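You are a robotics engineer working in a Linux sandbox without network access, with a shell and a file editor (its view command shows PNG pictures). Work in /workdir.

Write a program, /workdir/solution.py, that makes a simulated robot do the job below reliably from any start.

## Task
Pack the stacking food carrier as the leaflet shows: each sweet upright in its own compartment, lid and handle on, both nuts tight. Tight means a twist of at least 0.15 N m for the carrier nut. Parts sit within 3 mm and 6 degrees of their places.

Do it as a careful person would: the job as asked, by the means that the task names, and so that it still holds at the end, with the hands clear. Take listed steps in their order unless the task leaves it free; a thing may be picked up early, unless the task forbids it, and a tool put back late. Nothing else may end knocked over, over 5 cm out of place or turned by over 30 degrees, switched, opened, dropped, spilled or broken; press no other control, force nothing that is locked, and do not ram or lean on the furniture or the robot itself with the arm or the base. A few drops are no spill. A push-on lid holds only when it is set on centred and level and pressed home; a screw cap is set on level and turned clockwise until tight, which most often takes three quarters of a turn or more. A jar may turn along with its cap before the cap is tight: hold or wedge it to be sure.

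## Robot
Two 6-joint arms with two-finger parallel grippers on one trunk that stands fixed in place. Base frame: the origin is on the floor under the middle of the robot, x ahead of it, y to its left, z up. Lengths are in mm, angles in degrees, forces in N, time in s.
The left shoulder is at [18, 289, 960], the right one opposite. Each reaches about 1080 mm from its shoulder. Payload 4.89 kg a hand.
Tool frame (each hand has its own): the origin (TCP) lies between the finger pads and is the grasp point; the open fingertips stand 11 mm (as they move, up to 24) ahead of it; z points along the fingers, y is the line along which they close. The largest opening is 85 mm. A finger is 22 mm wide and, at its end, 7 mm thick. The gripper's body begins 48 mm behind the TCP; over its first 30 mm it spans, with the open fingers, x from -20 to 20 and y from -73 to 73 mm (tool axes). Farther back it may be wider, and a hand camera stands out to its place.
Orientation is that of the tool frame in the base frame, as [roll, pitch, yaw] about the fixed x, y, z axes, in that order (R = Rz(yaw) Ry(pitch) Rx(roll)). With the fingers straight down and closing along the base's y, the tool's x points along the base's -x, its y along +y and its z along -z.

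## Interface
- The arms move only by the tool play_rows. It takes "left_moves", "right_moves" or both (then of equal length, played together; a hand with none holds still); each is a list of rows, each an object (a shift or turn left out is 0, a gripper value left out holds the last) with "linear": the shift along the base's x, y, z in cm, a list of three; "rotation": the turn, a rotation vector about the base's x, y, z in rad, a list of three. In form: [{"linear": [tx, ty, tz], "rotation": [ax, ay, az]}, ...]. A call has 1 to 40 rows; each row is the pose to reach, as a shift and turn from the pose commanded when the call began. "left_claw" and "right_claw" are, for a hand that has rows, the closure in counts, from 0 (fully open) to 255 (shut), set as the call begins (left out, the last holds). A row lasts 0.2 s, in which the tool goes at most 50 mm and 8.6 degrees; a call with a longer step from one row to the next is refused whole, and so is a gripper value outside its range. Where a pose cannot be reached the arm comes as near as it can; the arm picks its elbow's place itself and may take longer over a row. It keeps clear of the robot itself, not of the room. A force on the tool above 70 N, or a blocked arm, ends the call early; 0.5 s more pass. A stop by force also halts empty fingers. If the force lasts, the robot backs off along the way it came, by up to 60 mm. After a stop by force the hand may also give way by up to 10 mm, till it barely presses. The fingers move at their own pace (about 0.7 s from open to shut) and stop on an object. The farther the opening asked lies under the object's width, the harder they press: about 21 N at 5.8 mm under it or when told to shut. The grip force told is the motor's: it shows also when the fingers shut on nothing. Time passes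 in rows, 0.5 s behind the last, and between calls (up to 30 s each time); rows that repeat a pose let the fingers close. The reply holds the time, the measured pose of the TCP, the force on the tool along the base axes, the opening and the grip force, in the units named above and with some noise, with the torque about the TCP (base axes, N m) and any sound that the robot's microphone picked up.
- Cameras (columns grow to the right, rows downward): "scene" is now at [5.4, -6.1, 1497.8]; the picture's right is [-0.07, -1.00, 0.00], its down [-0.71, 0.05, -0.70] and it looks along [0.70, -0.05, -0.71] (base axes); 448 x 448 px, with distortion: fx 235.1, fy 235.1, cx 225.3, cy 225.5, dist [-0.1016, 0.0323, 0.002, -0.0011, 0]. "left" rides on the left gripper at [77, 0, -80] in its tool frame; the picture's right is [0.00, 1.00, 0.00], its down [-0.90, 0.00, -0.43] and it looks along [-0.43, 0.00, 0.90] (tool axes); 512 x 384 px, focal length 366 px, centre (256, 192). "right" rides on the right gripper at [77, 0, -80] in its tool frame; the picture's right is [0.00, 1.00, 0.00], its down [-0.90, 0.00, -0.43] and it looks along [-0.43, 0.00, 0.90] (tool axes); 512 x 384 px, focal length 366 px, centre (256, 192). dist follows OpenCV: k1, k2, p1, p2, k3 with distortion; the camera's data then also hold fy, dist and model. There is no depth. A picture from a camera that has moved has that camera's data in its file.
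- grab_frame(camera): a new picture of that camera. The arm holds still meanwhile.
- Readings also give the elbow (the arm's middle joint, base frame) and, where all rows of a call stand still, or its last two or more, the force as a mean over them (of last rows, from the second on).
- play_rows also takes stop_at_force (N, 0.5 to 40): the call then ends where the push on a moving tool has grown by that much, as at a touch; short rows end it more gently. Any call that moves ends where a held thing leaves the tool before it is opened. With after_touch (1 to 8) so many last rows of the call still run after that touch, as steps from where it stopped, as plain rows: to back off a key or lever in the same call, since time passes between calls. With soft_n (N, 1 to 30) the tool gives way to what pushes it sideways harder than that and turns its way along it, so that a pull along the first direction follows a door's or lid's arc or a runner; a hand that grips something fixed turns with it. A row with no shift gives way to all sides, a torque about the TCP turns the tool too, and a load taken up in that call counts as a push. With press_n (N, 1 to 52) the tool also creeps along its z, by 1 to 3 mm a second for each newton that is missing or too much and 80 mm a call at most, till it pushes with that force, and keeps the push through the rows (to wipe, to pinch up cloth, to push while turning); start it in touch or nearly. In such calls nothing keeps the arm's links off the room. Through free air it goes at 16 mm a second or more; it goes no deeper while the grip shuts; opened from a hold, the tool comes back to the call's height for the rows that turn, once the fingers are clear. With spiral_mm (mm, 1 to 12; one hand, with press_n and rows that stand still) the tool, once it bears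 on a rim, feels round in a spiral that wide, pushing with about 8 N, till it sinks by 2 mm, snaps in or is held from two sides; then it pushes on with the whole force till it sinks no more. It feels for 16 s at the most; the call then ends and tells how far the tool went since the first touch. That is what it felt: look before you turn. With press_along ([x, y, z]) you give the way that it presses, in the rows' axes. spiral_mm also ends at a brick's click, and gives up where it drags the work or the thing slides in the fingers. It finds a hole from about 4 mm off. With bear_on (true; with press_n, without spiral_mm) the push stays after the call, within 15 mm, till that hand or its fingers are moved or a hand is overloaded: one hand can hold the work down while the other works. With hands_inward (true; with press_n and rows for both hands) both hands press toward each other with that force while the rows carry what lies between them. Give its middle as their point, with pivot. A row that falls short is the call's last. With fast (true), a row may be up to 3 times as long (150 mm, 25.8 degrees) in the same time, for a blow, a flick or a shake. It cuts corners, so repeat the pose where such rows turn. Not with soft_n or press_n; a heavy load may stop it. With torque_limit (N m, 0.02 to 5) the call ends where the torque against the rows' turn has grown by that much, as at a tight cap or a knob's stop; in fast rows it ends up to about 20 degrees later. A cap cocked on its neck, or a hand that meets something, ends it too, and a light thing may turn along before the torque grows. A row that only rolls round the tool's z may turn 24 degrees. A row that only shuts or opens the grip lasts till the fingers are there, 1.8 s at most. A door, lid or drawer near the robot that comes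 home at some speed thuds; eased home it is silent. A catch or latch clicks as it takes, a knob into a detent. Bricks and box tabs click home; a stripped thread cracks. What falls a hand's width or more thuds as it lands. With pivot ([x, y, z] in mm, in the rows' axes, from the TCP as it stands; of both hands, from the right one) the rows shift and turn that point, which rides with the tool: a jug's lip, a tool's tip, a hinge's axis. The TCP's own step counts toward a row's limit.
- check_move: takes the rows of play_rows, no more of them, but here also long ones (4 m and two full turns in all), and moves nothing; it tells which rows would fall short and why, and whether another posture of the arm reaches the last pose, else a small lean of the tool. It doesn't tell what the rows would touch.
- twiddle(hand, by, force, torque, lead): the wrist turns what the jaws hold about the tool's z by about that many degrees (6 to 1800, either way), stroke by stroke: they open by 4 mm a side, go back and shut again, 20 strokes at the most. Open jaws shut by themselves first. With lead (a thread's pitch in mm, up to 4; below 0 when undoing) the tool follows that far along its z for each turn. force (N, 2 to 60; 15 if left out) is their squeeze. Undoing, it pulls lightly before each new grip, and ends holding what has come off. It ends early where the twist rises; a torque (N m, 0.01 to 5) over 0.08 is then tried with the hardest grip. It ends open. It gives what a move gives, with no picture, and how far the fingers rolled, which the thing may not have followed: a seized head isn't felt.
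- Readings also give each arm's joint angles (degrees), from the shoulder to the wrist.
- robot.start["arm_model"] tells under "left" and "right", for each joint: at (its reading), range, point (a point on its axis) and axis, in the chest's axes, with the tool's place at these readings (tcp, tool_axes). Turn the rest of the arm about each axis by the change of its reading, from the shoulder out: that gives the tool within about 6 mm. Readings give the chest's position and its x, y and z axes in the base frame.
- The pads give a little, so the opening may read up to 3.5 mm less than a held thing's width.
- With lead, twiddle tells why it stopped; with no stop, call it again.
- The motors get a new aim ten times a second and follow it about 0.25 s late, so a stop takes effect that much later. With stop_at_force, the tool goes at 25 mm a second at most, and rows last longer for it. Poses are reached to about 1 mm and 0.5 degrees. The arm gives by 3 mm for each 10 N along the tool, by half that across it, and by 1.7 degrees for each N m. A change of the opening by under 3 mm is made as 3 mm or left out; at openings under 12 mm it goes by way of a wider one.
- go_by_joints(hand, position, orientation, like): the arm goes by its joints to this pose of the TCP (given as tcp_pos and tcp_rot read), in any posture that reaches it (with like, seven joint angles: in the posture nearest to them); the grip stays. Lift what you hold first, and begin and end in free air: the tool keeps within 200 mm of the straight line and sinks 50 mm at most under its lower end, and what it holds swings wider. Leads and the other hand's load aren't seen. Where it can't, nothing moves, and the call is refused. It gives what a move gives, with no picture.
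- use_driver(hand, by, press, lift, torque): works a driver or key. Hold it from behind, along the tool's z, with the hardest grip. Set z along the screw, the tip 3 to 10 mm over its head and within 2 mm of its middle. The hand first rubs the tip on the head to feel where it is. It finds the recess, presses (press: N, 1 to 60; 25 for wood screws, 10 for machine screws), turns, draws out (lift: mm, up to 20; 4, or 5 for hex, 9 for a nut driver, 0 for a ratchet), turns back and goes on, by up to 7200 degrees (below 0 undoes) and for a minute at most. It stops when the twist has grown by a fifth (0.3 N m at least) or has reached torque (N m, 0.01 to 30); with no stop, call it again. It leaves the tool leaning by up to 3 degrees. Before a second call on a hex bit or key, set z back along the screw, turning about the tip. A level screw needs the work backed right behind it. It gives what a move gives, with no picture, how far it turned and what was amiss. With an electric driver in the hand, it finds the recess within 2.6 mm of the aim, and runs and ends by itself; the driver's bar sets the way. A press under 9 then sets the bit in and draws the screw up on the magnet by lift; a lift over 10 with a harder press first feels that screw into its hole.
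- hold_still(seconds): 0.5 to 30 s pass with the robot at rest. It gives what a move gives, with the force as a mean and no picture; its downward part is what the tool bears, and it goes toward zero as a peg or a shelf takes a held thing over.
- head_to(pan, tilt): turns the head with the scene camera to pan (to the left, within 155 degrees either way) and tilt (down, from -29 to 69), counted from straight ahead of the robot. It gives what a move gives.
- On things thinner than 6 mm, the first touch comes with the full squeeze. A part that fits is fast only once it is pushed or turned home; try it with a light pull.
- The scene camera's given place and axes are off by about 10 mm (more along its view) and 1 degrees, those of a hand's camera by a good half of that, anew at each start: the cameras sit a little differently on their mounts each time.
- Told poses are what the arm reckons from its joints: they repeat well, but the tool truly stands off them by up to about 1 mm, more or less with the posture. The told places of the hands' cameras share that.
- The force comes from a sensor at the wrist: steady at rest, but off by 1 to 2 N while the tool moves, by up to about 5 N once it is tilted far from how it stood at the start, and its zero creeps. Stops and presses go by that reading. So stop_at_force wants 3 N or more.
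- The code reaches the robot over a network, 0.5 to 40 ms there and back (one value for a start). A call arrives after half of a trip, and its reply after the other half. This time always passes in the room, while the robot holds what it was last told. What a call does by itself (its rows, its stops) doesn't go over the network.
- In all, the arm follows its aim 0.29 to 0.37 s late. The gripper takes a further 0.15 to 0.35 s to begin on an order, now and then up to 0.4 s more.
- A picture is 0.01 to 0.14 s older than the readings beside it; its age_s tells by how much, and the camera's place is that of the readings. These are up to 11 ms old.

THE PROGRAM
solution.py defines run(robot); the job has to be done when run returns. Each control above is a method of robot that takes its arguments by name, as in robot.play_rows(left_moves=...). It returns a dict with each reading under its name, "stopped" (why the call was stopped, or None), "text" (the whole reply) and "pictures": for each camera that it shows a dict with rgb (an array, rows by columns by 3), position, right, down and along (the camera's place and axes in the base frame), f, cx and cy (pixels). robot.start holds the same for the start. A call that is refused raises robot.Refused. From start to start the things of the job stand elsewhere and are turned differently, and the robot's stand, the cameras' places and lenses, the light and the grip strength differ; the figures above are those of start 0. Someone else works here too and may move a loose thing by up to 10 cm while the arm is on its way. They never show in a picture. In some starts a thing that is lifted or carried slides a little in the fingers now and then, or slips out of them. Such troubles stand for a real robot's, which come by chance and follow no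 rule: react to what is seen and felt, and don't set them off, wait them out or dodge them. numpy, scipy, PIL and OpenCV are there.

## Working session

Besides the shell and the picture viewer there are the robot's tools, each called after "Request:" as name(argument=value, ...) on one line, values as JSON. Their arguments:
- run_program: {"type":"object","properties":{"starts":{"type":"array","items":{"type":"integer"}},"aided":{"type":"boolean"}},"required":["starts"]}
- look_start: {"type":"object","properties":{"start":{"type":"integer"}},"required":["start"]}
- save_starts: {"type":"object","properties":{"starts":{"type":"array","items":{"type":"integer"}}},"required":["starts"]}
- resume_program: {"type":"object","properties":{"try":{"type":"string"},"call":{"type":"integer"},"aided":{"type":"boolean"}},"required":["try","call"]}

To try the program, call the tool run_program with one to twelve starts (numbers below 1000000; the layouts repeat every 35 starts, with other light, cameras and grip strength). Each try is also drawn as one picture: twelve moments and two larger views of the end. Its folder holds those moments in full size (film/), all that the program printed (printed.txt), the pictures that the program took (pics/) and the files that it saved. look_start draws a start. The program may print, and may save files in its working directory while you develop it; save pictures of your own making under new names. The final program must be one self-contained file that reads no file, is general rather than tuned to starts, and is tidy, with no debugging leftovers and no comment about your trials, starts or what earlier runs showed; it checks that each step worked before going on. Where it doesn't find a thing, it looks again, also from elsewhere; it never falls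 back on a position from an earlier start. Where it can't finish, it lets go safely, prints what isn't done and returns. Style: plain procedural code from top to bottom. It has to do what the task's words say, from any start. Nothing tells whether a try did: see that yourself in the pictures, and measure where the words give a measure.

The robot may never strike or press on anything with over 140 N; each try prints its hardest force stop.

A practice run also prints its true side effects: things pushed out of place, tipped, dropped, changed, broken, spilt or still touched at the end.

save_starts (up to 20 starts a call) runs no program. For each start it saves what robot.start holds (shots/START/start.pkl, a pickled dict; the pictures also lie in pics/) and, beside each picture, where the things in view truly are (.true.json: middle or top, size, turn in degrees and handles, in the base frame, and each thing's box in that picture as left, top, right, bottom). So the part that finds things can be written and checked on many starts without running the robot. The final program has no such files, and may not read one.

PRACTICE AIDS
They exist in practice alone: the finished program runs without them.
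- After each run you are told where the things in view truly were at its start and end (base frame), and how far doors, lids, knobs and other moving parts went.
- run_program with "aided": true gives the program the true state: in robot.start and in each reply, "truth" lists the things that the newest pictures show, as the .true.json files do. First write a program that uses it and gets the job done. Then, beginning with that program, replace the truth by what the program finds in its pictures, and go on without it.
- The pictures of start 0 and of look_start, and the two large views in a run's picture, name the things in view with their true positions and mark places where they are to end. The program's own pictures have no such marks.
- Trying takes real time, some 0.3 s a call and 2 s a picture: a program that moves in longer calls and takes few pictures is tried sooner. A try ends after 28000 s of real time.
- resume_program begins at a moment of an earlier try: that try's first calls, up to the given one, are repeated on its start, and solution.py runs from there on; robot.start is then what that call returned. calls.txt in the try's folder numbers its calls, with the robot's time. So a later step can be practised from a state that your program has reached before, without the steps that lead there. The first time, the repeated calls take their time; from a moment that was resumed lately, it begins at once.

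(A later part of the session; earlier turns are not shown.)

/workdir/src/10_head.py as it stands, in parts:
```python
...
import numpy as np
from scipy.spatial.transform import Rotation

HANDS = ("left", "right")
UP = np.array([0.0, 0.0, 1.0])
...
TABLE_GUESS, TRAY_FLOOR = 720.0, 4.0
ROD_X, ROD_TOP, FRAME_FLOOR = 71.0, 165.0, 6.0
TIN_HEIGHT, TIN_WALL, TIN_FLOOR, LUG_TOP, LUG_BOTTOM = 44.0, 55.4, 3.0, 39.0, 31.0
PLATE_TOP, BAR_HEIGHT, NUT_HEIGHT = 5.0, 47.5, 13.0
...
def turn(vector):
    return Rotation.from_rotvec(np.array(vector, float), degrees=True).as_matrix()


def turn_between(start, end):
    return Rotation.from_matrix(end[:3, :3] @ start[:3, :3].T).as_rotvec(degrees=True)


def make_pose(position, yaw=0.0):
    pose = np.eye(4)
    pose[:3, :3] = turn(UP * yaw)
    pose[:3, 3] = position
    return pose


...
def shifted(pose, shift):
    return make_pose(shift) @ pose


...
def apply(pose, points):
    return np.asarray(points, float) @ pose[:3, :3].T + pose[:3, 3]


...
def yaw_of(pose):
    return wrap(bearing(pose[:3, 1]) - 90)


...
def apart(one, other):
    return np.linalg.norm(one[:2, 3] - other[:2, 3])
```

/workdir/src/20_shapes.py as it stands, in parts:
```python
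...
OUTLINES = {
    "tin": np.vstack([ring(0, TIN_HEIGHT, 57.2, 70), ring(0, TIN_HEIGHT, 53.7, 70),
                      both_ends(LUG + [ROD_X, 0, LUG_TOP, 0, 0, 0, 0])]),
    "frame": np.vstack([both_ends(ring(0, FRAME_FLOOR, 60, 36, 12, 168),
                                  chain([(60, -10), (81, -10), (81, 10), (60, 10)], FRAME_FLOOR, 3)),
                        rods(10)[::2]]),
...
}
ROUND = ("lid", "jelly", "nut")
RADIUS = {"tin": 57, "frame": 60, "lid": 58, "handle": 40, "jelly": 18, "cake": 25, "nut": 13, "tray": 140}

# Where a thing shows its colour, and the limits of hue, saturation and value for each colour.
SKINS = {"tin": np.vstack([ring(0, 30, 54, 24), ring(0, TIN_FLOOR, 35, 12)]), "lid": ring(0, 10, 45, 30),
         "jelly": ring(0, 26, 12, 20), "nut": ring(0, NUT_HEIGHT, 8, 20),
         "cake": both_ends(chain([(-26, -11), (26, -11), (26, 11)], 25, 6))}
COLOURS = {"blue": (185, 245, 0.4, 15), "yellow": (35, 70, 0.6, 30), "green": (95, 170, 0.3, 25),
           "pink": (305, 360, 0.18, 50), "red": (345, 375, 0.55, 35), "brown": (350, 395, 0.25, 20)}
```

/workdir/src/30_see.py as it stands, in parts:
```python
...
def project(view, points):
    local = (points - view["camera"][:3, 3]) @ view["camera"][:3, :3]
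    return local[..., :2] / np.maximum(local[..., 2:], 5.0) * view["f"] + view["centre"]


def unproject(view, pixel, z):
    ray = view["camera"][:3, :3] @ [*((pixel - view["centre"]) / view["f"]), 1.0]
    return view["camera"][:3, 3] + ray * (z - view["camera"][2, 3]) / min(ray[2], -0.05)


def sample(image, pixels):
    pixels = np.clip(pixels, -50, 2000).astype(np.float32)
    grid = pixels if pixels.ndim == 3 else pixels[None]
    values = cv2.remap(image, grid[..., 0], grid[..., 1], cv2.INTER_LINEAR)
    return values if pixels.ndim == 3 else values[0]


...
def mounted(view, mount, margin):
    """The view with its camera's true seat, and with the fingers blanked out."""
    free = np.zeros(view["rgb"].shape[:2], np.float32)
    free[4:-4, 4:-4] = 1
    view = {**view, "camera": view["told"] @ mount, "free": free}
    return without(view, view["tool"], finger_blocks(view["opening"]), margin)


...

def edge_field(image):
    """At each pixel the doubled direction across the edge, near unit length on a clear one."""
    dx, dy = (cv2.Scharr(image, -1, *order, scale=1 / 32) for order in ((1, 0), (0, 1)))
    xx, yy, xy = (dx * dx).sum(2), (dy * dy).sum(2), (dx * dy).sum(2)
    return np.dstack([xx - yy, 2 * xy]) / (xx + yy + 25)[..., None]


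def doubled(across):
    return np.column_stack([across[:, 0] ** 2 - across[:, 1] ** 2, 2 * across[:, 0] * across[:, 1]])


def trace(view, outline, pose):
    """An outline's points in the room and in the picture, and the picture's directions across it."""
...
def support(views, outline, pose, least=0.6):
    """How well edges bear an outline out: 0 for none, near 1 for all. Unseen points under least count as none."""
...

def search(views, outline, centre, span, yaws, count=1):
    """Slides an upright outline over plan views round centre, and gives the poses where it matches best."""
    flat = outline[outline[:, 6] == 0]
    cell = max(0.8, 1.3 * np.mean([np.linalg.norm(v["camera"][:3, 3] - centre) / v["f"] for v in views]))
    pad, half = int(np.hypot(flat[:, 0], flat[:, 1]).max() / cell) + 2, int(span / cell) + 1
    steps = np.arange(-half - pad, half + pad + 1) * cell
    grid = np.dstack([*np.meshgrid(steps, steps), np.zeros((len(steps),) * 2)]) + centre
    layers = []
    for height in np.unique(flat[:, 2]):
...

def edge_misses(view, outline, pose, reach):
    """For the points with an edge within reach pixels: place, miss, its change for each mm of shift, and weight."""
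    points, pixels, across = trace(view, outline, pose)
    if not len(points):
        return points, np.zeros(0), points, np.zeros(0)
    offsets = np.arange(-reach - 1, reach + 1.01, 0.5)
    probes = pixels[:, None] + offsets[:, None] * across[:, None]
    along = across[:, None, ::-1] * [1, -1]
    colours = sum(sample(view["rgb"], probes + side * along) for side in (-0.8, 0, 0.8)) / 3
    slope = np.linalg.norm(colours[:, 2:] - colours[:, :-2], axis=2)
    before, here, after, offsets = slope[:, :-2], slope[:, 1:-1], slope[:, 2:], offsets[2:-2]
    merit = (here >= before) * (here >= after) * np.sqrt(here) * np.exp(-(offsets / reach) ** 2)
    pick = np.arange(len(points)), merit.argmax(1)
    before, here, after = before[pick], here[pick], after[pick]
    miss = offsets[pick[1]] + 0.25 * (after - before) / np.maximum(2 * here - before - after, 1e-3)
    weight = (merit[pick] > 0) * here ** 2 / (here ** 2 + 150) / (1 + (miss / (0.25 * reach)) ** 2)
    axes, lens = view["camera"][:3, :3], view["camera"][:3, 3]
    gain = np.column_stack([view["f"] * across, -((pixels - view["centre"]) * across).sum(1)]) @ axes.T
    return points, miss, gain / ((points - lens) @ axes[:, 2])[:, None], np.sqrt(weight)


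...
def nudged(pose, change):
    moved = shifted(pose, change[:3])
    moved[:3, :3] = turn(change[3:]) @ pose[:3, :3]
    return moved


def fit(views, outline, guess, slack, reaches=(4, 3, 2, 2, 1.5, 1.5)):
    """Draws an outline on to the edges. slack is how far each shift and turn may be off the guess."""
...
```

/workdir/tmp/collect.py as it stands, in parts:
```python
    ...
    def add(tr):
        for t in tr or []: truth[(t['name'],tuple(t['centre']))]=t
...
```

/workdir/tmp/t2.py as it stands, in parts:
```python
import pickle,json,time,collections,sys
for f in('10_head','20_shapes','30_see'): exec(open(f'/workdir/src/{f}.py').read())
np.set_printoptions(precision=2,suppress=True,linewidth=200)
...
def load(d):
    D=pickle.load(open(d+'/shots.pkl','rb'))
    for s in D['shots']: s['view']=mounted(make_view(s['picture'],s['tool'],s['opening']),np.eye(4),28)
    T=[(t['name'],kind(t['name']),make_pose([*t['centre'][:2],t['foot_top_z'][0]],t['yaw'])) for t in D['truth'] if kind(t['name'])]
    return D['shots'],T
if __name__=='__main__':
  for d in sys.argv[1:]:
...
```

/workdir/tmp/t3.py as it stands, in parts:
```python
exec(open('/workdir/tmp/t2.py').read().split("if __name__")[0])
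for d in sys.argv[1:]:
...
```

View /workdir/tmp/b.png

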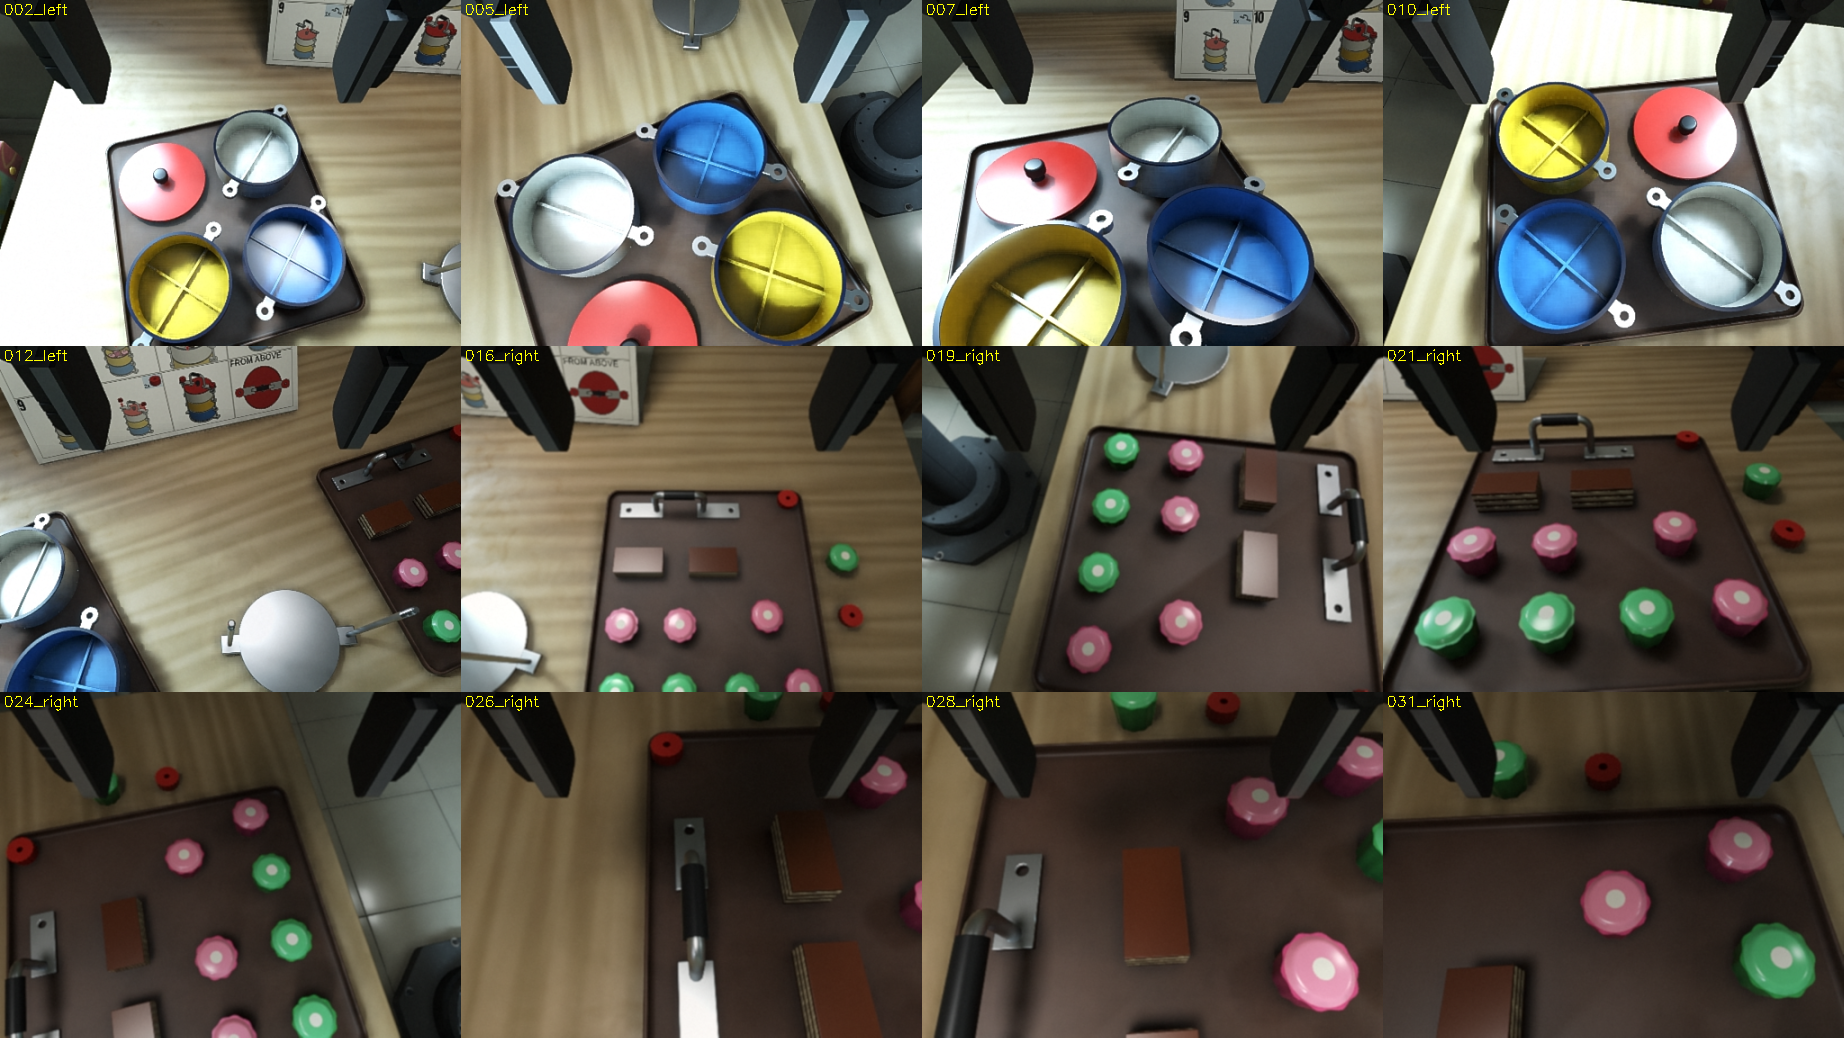

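```bash
cd /workdir && python - <<'E'
import re
s=open('src/20_shapes.py').read()
i=s.index('ROUND = ')
s=s[:i]+'''ROUND = ("lid", "jelly", "nut")
RADIUS = {"tin": 57, "frame": 60, "lid": 58, "handle": 11, "jelly": 18, "cake": 16, "nut": 13, "tray": 137}
LANDMARKS = {"tin": [(ROD_X, 0, LUG_TOP), (-ROD_X, 0, LUG_TOP), (0, 0, TIN_HEIGHT)],
             "jelly": [(0, 0, 28)], "nut": [(0, 0, NUT_HEIGHT)]}

# Each part's kind, number and colour: the limits of its hue and of its saturation.
PARTS = {"tray": ("tray", 2, None),
         "blue tin": ("tin", 1, (190, 240, 0.3, 1)),
         "yellow tin": ("tin", 1, (35, 65, 0.5, 1)),
         "lid": ("lid", 1, (348, 375, 0.3, 1)),
         "white tin": ("tin", 1, (0, 360, 0, 0.3)),
         "frame": ("frame", 1, None),
         "handle": ("handle", 1, None),
         "green jelly": ("jelly", 4, (105, 170, 0.2, 1)),
         "pink jelly": ("jelly", 4, (310, 354, 0.12, 0.7)),
         "nut": ("nut", 2, (350, 372, 0.5, 1)),
         "cake": ("cake", 2, (5, 28, 0.1, 1))}
'''
open('src/20_shapes.py','w').write(s)
s=open('src/30_see.py').read()
i=s.index('def search(');j=s.index('def edge_misses')
s=s[:i]+'''def tinted(rgb, colour):
    first, last, palest, deepest = colour
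    hue, saturation, _ = cv2.split(cv2.cvtColor(rgb, cv2.COLOR_RGB2HSV))
    return ((hue - first) % 360 <= last - first) & (saturation >= palest) & (saturation <= deepest)


def search(views, name, centre, span, yaws, count):
    """Slides an upright part's outline over plan views round centre, and gives the poses where it matches best."""
    kind, _, colour = PARTS[name]
    flat = OUTLINES[kind][OUTLINES[kind][:, 6] == 0]
    size = np.hypot(flat[:, 0], flat[:, 1]).max()
    cell = max(0.8, size / 55, 1.3 * np.mean([np.linalg.norm(v["camera"][:3, 3] - centre) / v["f"] for v in views]))
    pad, half = int(size / cell) + 2, int(span / cell) + 1
    steps = np.arange(-half - pad, half + pad + 1) * cell
    grid = np.dstack([*np.meshgrid(steps, steps), np.zeros((len(steps),) * 2)]) + centre
    scores = np.zeros((len(yaws), 2 * half + 1, 2 * half + 1), np.float32)
    for height in np.unique(flat[:, 2]):
        edges, field, tint, seen = flat[flat[:, 2] == height], 0, 0, 0.5
        for view in views:
            pixels = project(view, grid + UP * height)
            free, rgb = sample(view["free"], pixels), sample(view["rgb"], pixels)
            field, seen = field + edge_field(rgb) * free[..., None], seen + free
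            tint = tint + free * (tinted(rgb, colour) if colour else 1)
        field = cv2.GaussianBlur(field / seen[..., None], (0, 0), 0.8)
        for score, yaw in zip(scores, yaws):
            spin, stamp = turn(UP * yaw)[:2, :2], np.zeros((2 * pad + 1, 2 * pad + 1, 2), np.float32)
            column, row = (np.round(edges[:, :2] @ spin.T / cell).astype(int) + pad).T
            np.add.at(stamp, (row, column), -doubled(edges[:, 3:5] @ spin.T))
            score += cv2.matchTemplate(field, stamp, cv2.TM_CCORR)
    patch = (int(1.5 * RADIUS[kind] / cell),) * 2
    tint = cv2.blur(tint, patch) / cv2.blur(seen, patch)
    best, poses = scores.max(0) * np.minimum(tint[pad:-pad, pad:-pad] / 0.2, 1), []
    while len(poses) < count and best.max() > 0.08 * len(flat):
        row, column = np.unravel_index(best.argmax(), best.shape)
        if tint[row + pad, column + pad] > 0.1:
            poses.append(make_pose(grid[row + pad, column + pad], yaws[scores[:, row, column].argmax()]))
        cv2.circle(best, (int(column), int(row)), int(5 / cell) + 1, -1.0, -1)
    return poses


'''+s[j:]
s=s.replace('''def edge_field(image):
    """At each pixel the doubled direction across the edge, near unit length on a clear one."""
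    dx, dy = (cv2.Scharr(image, -1, *order, scale=1 / 32) for order in ((1, 0), (0, 1)))''','''def vivid(rgb):
    return 2.5 * rgb - 1.5 * rgb.mean(-1, keepdims=True)


def edge_field(rgb):
    """At each pixel the doubled direction across the edge, near unit length on a clear one."""
    dx, dy = (cv2.Scharr(vivid(rgb), -1, *order, scale=1 / 32) for order in ((1, 0), (0, 1)))''')
s=s.replace('''slope = np.linalg.norm(colours[:, 2:] - colours[:, :-2], axis=2)''','''slope = np.linalg.norm(vivid(colours[:, 2:] - colours[:, :-2]), axis=2)''')
open('src/30_see.py','w').write(s)
E
cat > src/35_find.py <<'E'
# ---------------------------------------------------------------- finding

def kind_of(name):
    return PARTS[name][0]


def upright_fit(views, name, guess, height_slack=3.0):
    kind = kind_of(name)
    return fit(views, OUTLINES[kind], guess, [9, 9, height_slack, 0, 0, 0 if kind in ROUND else 9])


def candidates(views, name, centre, span, count, yaws=range(0, 180, 4)):
    """The places round centre where the part may stand, each with its support, best first."""
    kind = kind_of(name)
    poses = search(views, name, centre, span, [0] if kind in ROUND else yaws, count) if views else []
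    poses = [upright_fit(views, name, pose) for pose in poses]
    return sorted(((support(views, OUTLINES[kind], pose), pose) for pose in poses), key=lambda found: -found[0])


def find_near(views, name, guess, span, least=0.4):
    """The part's pose if it still stands about where it was, else None."""
    found = candidates(views, name, guess[:3, 3], span, 2, yaw_of(guess) + np.arange(-6, 7, 2))
    return found[0][1] if found and found[0][0] > least else None


def find_all(views, wanted, centre, span, taken):
    """Up to the wanted number of each part, none in the place of another or of one that is taken."""
    things = []
    for name, count in wanted.items():
        kind = kind_of(name)
        for score, pose in candidates(views, name, centre, span, count + 6) if count else []:
            rivals = [thing for thing in things + taken if (thing["name"] == "tray") == (name == "tray")]
            free = all(apart(pose, rival["pose"]) > RADIUS[kind] + RADIUS[kind_of(rival["name"])] - 8 for rival in rivals)
            if count and free and score > 0.45:
                things.append({"name": name, "pose": pose, "score": score})
                count -= 1
    return things


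def cross_rays(views, mount, sightings):
    """The point that a landmark's sightings agree on, and by how many pixels each misses it."""
    views = [({**views[index], "camera": views[index]["told"] @ mount}, pixel) for index, pixel in sightings]
    rays = [(view["camera"][:3, 3], unproject(view, pixel, 0) - view["camera"][:3, 3]) for view, pixel in views]
    planes = [(np.eye(3) - np.outer(ray, ray) / (ray @ ray), lens) for lens, ray in rays]
    point = np.linalg.solve(sum(plane for plane, _ in planes), sum(plane @ lens for plane, lens in planes))
    return point, np.concatenate([project(view, point) - pixel for view, pixel in views])


def solve_mount(views, things):
    """The camera's true seat and the things' rise over their guessed height, or None if the views disagree."""
    change, rise = np.zeros(6), 0.0
    for span, margin in ((24, 28), (18, 4)):
        tracks = {}
        for index, view in enumerate(views):
            view = mounted(view, nudged(np.eye(4), change), margin)
            for number, thing in enumerate(things):
                marks = LANDMARKS.get(kind_of(thing["name"]))
                pose = find_near([view], thing["name"], shifted(thing["pose"], UP * rise), span, 0.55) if marks else None
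                for mark in marks if pose is not None else []:
                    pixel = project(view, apply(pose, mark))
                    if sample(view["free"], pixel[None])[0] > 0.99:
                        tracks.setdefault((number, mark), []).append((index, pixel))
        tracks = {key: sightings for key, sightings in tracks.items() if len(sightings) > 1}
        if sum(len(sightings) > 2 for sightings in tracks.values()) < 4:
            return None

        def misses(values):
            mount = nudged(np.eye(4), values)
            return np.concatenate([values / [30, 30, 30, 3, 3, 3]] + [cross_rays(views, mount, s)[1] for s in tracks.values()])

        change = least_squares(misses, least_squares(misses, change, loss="soft_l1").x, loss="cauchy", f_scale=0.3).x
        rise = np.median([cross_rays(views, nudged(np.eye(4), change), sightings)[0][2] - mark[2] - TABLE_GUESS - TRAY_FLOOR
                          for (_, mark), sightings in tracks.items()])
        log("mount", change, "rise", rise, len(tracks), len(misses(change)), np.percentile(np.abs(misses(change)), [50, 90]))
    return (nudged(np.eye(4), change), rise) if np.median(np.abs(misses(change))) < 0.4 else None


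E
sed -i 's/^from scipy.spatial.transform import Rotation/from scipy.optimize import least_squares\nfrom scipy.spatial.transform import Rotation/' src/10_head.py
sed -i "s/'30_see'):/'30_see','35_find'):/" tmp/t2.py
cat > tmp/t4.py <<'E'
exec(open('/workdir/tmp/t2.py').read().split("if __name__")[0])
log=print
def report(th,T):
    o=[]
    for t in th:
        c=[x for x in T if x[1]==kind_of(t['name']) and t['name'].split()[0] in x[0]]
        if c:
            b=min(c,key=lambda x:apart(x[2],t['pose']));e='%.1f,%.1f'%(apart(b[2],t['pose']),t['pose'][2,3]-b[2][2,3])
        else: e='%.0f,%.0f,%.1f'%tuple(t['pose'][:3,3])
        o.append('%s %d (%s)'%(t['name'],100*t['score'],e))
    print(len(th),'; '.join(o))
for d in sys.argv[1:]:
    S,T=load(d);print(d);V=[]
    for h in HANDS:
        t0=time.time()
        vs=[s['view'] for s in S if s['hand']==h and s['tag'] in('survey','cal')]
        th=find_all(vs[:1],{n:PARTS[n][1] for n in PARTS if kind_of(n) in LANDMARKS},unproject(vs[0],vs[0]['centre'],724),280,[])
        r=solve_mount(vs,th);print(h,len(th),time.time()-t0)
        V+=[mounted(s['view'],r[0],4) for s in S if s['hand']==h and s['tag'] in('survey','cal','middle')]
    t0=time.time();c=np.mean([unproject(v,v['centre'],723) for v in V],0)
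    th=find_all(V,{n:PARTS[n][1] for n in PARTS},c,600,[]);print(time.time()-t0);report(th,T)
E
OMP_NUM_THREADS=1 python tmp/t4.py runs/010_start{1,7,19}
```

```text
runs/010_start1
mount [-0.61 -0.96 -7.69  0.33  0.31 -0.04] rise -1.1269737163185596 8 64 [0.06 0.2 ]
mount [-1.11 -1.74 -6.54  0.23  0.38  0.14] rise -1.5201119396577951 9 70 [0.06 0.22]
left 4 5.635684967041016
mount [ 1.84  0.7   9.1   0.19 -0.25  0.37] rise 1.3530021705291801 9 72 [0.1  0.28]
mount [ 1.81  0.62  8.38  0.17 -0.23  0.27] rise 1.2057656924458797 9 72 [0.07 0.16]
right 9 4.779289960861206
43.11795496940613
20 tray 80 (859,269,719.5); tray 76 (845,-297,722.1); blue tin 92 (1.3,-1.2); yellow tin 90 (1.2,-0.9); lid 95 (1.6,-0.4); white tin 88 (1.4,-1.2); frame 81 (1.9,0.5); handle 79 (0.3,1.4); green jelly 92 (0.4,1.3); green jelly 86 (0.3,0.7); green jelly 84 (0.3,0.6); green jelly 83 (0.5,0.9); pink jelly 91 (0.8,1.0); pink jelly 84 (0.5,1.1); pink jelly 81 (0.4,0.9); pink jelly 80 (0.5,1.2); nut 94 (963,-391,725.9); nut 86 (868,-413,725.8); cake 93 (0.2,0.6); cake 92 (0.1,0.7)
runs/010_start7
mount [-3.62  6.04  0.05  0.14  0.06  0.25] rise -0.6764497895087516 8 62 [0.08 0.26]
mount [-3.41  5.65 -0.4   0.07  0.02  0.22] rise -0.8189209569295599 9 66 [0.05 0.17]
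left 4 5.014681339263916
mount [-5.23  1.07  3.04  0.05 -0.37  0.32] rise 0.41695578158822855 10 76 [0.06 0.2 ]
mount [-5.5   1.44  3.02  0.07 -0.33  0.36] rise 1.0452125433458264 10 80 [0.08 0.2 ]
right 10 4.240995168685913
44.886474609375
20 tray 82 (406,658,721.2); tray 70 (790,245,720.9); blue tin 91 (0.3,-0.7); yellow tin 89 (1.1,-0.6); lid 95 (0.4,0.5); white tin 89 (1.1,-0.5); frame 88 (1.0,-0.0); handle 72 (1.6,-0.4); green jelly 94 (0.4,0.9); green jelly 88 (0.3,0.7); green jelly 87 (1.2,1.3); green jelly 85 (0.8,0.7); pink jelly 92 (1.5,0.6); pink jelly 91 (2.2,-0.1); pink jelly 88 (0.6,-0.0); pink jelly 85 (1.1,0.9); nut 88 (1.9,0.4); nut 86 (1.7,0.0); cake 84 (1.3,0.7); cake 78 (1.4,0.2)
runs/010_start19
mount [-2.28 -4.71 -7.79 -0.75 -0.4   0.17] rise -0.8249454491892152 8 70 [0.07 0.16]
mount [-2.4  -4.04 -7.18 -0.65 -0.33 -0.15] rise -0.1427157996143933 9 74 [0.18 0.94]
left 4 5.073750734329224
mount [-0.2  -0.96 -2.6  -0.27  0.01 -0.21] rise 0.3311065406394391 7 52 [0.07 0.18]
mount [-0.24 -1.07 -2.67 -0.29  0.02 -0.21] rise 0.17262937572934334 8 56 [0.07 0.18]
right 8 5.025073528289795
41.26523423194885
20 tray 82 (731,-286,721.0); tray 67 (753,305,722.6); blue tin 90 (1.4,-0.7); yellow tin 94 (2.0,-1.0); lid 93 (1.4,-0.3); white tin 90 (0.3,-0.6); frame 61 (1.3,2.2); handle 69 (1.0,0.0); green jelly 93 (0.7,0.4); green jelly 93 (0.5,0.4); green jelly 90 (1.3,0.3); green jelly 76 (1.4,0.2); pink jelly 91 (1.4,0.4); pink jelly 91 (0.1,0.3); pink jelly 84 (1.3,0.2); pink jelly 73 (1.3,-0.0); nut 93 (713,-458,721.0); nut 89 (869,-396,724.2); cake 79 (1.5,-0.6); cake 77 (0.7,-0.6)
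```

```bash
cd /workdir && python - <<'E'
s=open('src/35_find.py').read()
i=s.index('def find_all')
s=s[:i]+'''def find_all(stations, wanted, taken):
    """Up to the wanted number of each part, none in the place of another or of one that is taken."""
    things = []
    for name, count in wanted.items():
        found = [one for views, centre in stations if count for one in candidates(views, name, centre, 260, count + 5)]
        for score, pose in sorted(found, key=lambda one: -one[0]):
            rivals = [thing for thing in things + taken if (thing["name"] == "tray") == (name == "tray")]
            gaps = [apart(pose, rival["pose"]) - RADIUS[kind_of(rival["name"])] for rival in rivals]
            if count and score > 0.45 and min(gaps, default=999) > RADIUS[kind_of(name)] - 8:
                things.append({"name": name, "pose": pose, "score": score})
                count -= 1
    return things


def edge_sightings(view, things, span):
    """For each thing that the view shows well: its number, and its edge points on the thing and in the picture."""
    sightings = []
    for number, thing in enumerate(things):
        pose, outline = find_near([view], thing["name"], thing["pose"], span, 0.55), OUTLINES[kind_of(thing["name"])]
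        if pose is not None:
            points, pixels, across = trace(view, outline, pose)
            _, miss, _, weight = edge_misses(view, outline, pose, 3)
            sightings.append((number, apply(np.linalg.inv(pose), points), pixels + across * miss[:, None], across * weight[:, None]))
    return sightings


def solve_mount(views, things):
    """The camera's true seat, at which the views agree on the things, or None. The things get their better poses."""
    mount = np.eye(4)
    for span, margin in ((24, 28), (5, 4)):
        seen = [(view, edge_sightings(mounted(view, mount, margin), things, span)) for view in views]
        if sum(len(sightings) > 1 for _, sightings in seen) < 4:
            return None

        def placed(values):
            changes = np.insert(values[6:].reshape(-1, 4), [3, 3], 0, axis=1)
            return [nudged(thing["pose"], change) for thing, change in zip(things, changes)]

        def misses(values):
            poses, rows = placed(values), [values / 30]
            for view, sightings in seen:
                view = {**view, "camera": view["told"] @ nudged(mount, values[:6])}
                rows += [((project(view, apply(poses[number], points)) - pixels) * across).sum(1)
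                         for number, points, pixels, across in sightings]
            return np.concatenate(rows)

        rough = least_squares(misses, np.zeros(6 + 4 * len(things)), method="lm", max_nfev=200).x
        best = least_squares(misses, rough, loss="soft_l1", f_scale=0.3, max_nfev=12)
        for thing, pose in zip(things, placed(best.x)):
            thing["pose"] = pose
        mount = nudged(mount, best.x[:6])
        log("mount", mount[:3, 3], turn_between(np.eye(4), mount), [len(s) for _, s in seen], np.percentile(np.abs(best.fun), [50, 90]), np.array([t["pose"][2, 3] for t in things]))
    return mount if np.median(np.abs(best.fun)) < 0.3 else None


'''
open('src/35_find.py','w').write(s)
s=open('src/20_shapes.py').read()
i=s.index('LANDMARKS');j=s.index('\n# Each part')
open('src/20_shapes.py','w').write(s[:i]+s[j:])
s=open('tmp/t4.py').read()
i=s.index('for d in sys.argv')
s=s[:i]+'''for d in sys.argv[1:]:
    S,T=load(d);print(d);ST=[]
    for h in HANDS:
        t0=time.time()
        vs=[s['view'] for s in S if s['hand']==h and s['tag'] in('survey','cal')]
        th=find_all([(vs[:1],unproject(vs[0],vs[0]['centre'],724))],{n:PARTS[n][1] for n in PARTS if kind_of(n) in('tin','jelly','nut')},[])
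        r=solve_mount(vs,th);print(h,len(th),time.time()-t0)
        if h=='right': r=solve_mount([s['view'] for s in S if s['hand']==h],th)
        for tg in(('survey','cal'),('middle',)):
            V=[mounted(s['view'],r,4) for s in S if s['hand']==h and s['tag'] in tg][:2]
            if V: ST.append((V,unproject(V[0],V[0]['centre'],723)))
    t0=time.time()
    th=find_all(ST,{n:PARTS[n][1] for n in PARTS},[]);print(time.time()-t0);report(th,T)
'''
open('tmp/t4.py','w').write(s)
E
OMP_NUM_THREADS=1 python tmp/t4.py runs/010_start{1,7,19}
```

```text
runs/010_start1
mount [-0.83 -1.41 -6.48] [0.26 0.33 0.17] [3, 3, 3, 3] [0.25 0.58] [722.98 723.41 723.04 724.25]
mount [-0.85 -1.36 -6.55] [0.26 0.34 0.16] [3, 3, 3, 3] [0.25 0.59] [723.03 723.46 723.03 724.25]
left 4 4.633909225463867
mount [1.9  0.63 9.05] [ 0.17 -0.26  0.35] [9, 8, 9, 7] [0.19 0.51] [725.26 725.59 725.19 720.9  725.36 725.22 725.59 725.93 726.07]
mount [ 1.97  0.46 10.03] [ 0.16 -0.25  0.25] [9, 8, 9, 7] [0.18 0.62] [725.38 725.35 725.37 720.91 725.42 725.17 725.46 726.1  726.22]
right 9 18.277098655700684
mount [1.76 0.75 7.9 ] [ 0.17 -0.23  0.3 ] [9, 8, 9, 7, 2, 3, 3] [0.19 0.58] [725.23 725.47 725.18 721.   725.24 725.31 725.62 725.9  726.06]
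mount [1.65 0.55 8.23] [ 0.16 -0.2   0.27] [9, 8, 9, 7, 3, 4, 4] [0.19 0.66] [725.01 725.17 725.1  720.75 724.98 725.05 725.38 725.68 725.85]
18.153482913970947
20 tray 75 (855,269,722.4); tray 75 (845,-298,721.7); blue tin 92 (1.3,-0.9); yellow tin 90 (1.2,-0.5); lid 96 (2.0,-0.3); white tin 88 (1.4,-0.9); frame 86 (1.8,0.5); handle 85 (0.2,1.3); green jelly 95 (1.9,0.2); green jelly 95 (2.2,0.2); green jelly 94 (2.2,2.9); green jelly 93 (0.4,1.5); pink jelly 95 (2.1,-0.2); pink jelly 94 (2.1,-0.1); pink jelly 93 (1.1,3.1); pink jelly 85 (0.5,1.7); nut 95 (868,-413,725.6); nut 94 (963,-391,725.6); cake 94 (0.2,0.8); cake 93 (0.3,0.5)
runs/010_start7
mount [-3.87  5.9   0.6 ] [0.14 0.11 0.18] [4, 4, 3, 4] [0.2  0.51] [723.01 723.14 723.18 732.2 ]
mount [-3.88  5.97  0.48] [0.15 0.12 0.16] [4, 4, 3, 4] [0.21 0.5 ] [723.08 723.21 723.26 722.36]
left 4 4.819007873535156
mount [-5.53  1.9   4.02] [ 0.17 -0.34  0.38] [10, 10, 10, 6] [0.22 0.57] [725.31 726.07 727.15 727.15 720.53 723.72 725.66 726.32 720.78 720.16]
mount [-6.07  2.63  4.37] [ 0.26 -0.24  0.37] [10, 10, 10, 7] [0.21 0.6 ] [726.22 727.17 728.46 727.8  721.37 724.05 726.59 727.3  721.51 720.99]
right 10 19.508137464523315
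mount [-6.09  1.94  2.74] [ 0.05 -0.13 -0.1 ] [10, 10, 10, 6, 6, 8, 2] [0.25 0.65] [726.35 726.58 726.45 726.69 721.99 725.28 726.42 725.83 722.87 722.38]
mount [-6.15  1.92  2.71] [ 0.05 -0.12 -0.08] [10, 10, 10, 7, 7, 8, 2] [0.24 0.68] [726.34 726.56 726.44 726.79 721.92 725.33 726.38 725.87 722.83 722.46]
16.088958978652954
20 tray 93 (788,249,720.8); tray 89 (406,659,720.7); blue tin 92 (0.4,-1.2); yellow tin 88 (1.0,-0.4); lid 95 (0.6,0.0); white tin 87 (1.4,-0.6); frame 90 (1.5,-3.1); handle 77 (0.6,1.0); green jelly 95 (1.9,0.2); green jelly 95 (0.7,3.0); green jelly 95 (1.2,-0.0); green jelly 82 (0.5,3.1); pink jelly 96 (1.3,-0.1); pink jelly 94 (1.1,0.2); pink jelly 93 (0.5,1.0); pink jelly 93 (0.7,2.9); nut 93 (0.7,1.4); nut 91 (1.0,1.2); cake 87 (1.5,-1.6); cake 80 (0.8,-1.3)
runs/010_start19
mount [-2.35 -4.56 -7.97] [-0.72 -0.37  0.06] [3, 3, 3, 3] [0.15 0.38] [723.13 723.06 723.35 724.22]
mount [-2.37 -4.64 -7.94] [-0.73 -0.36  0.05] [3, 3, 3, 3] [0.15 0.39] [723.08 722.98 723.32 724.22]
left 4 4.278953313827515
mount [ 0.19  0.63 -0.19] [ 0.03 -0.08 -0.09] [7, 5, 7, 6] [0.23 0.71] [724.76 725.43 724.88 724.83 724.39 725.36 721.38 723.63]
mount [-0.02  0.47 -0.29] [ 0.01 -0.04 -0.12] [7, 5, 8, 6] [0.23 0.7 ] [719.63 725.33 724.8  724.74 724.3  725.3  721.32 723.64]
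right 8 16.70463800430298
mount [ 0.41 -1.19 -0.79] [-0.25 -0.17  0.11] [7, 5, 7, 6, 1, 2, 4] [0.24 0.79] [723.89 724.1  724.04 723.59 723.58 724.09 720.49 723.82]
mount [ 0.62 -1.07 -1.31] [-0.25 -0.22  0.16] [7, 5, 8, 6, 2, 4, 5] [0.25 0.73] [719.81 724.22 723.95 723.83 723.8  724.08 720.6  724.05]
18.60709023475647
20 tray 92 (733,-285,718.7); tray 79 (754,308,721.8); blue tin 91 (1.2,-0.8); yellow tin 95 (1.6,-0.8); lid 96 (1.1,-0.0); white tin 92 (0.7,-0.6); frame 94 (1.0,-1.6); handle 85 (1.0,-0.5); green jelly 96 (2.2,-1.0); green jelly 95 (2.2,3.4); green jelly 94 (0.6,1.0); green jelly 93 (0.2,1.0); pink jelly 95 (2.3,-0.7); pink jelly 92 (1.0,0.4); pink jelly 89 (0.4,0.0); pink jelly 83 (0.8,-0.2); nut 94 (711,-457,721.6); nut 93 (868,-397,723.6); cake 92 (1.1,-0.9); cake 91 (0.6,-1.9)
```

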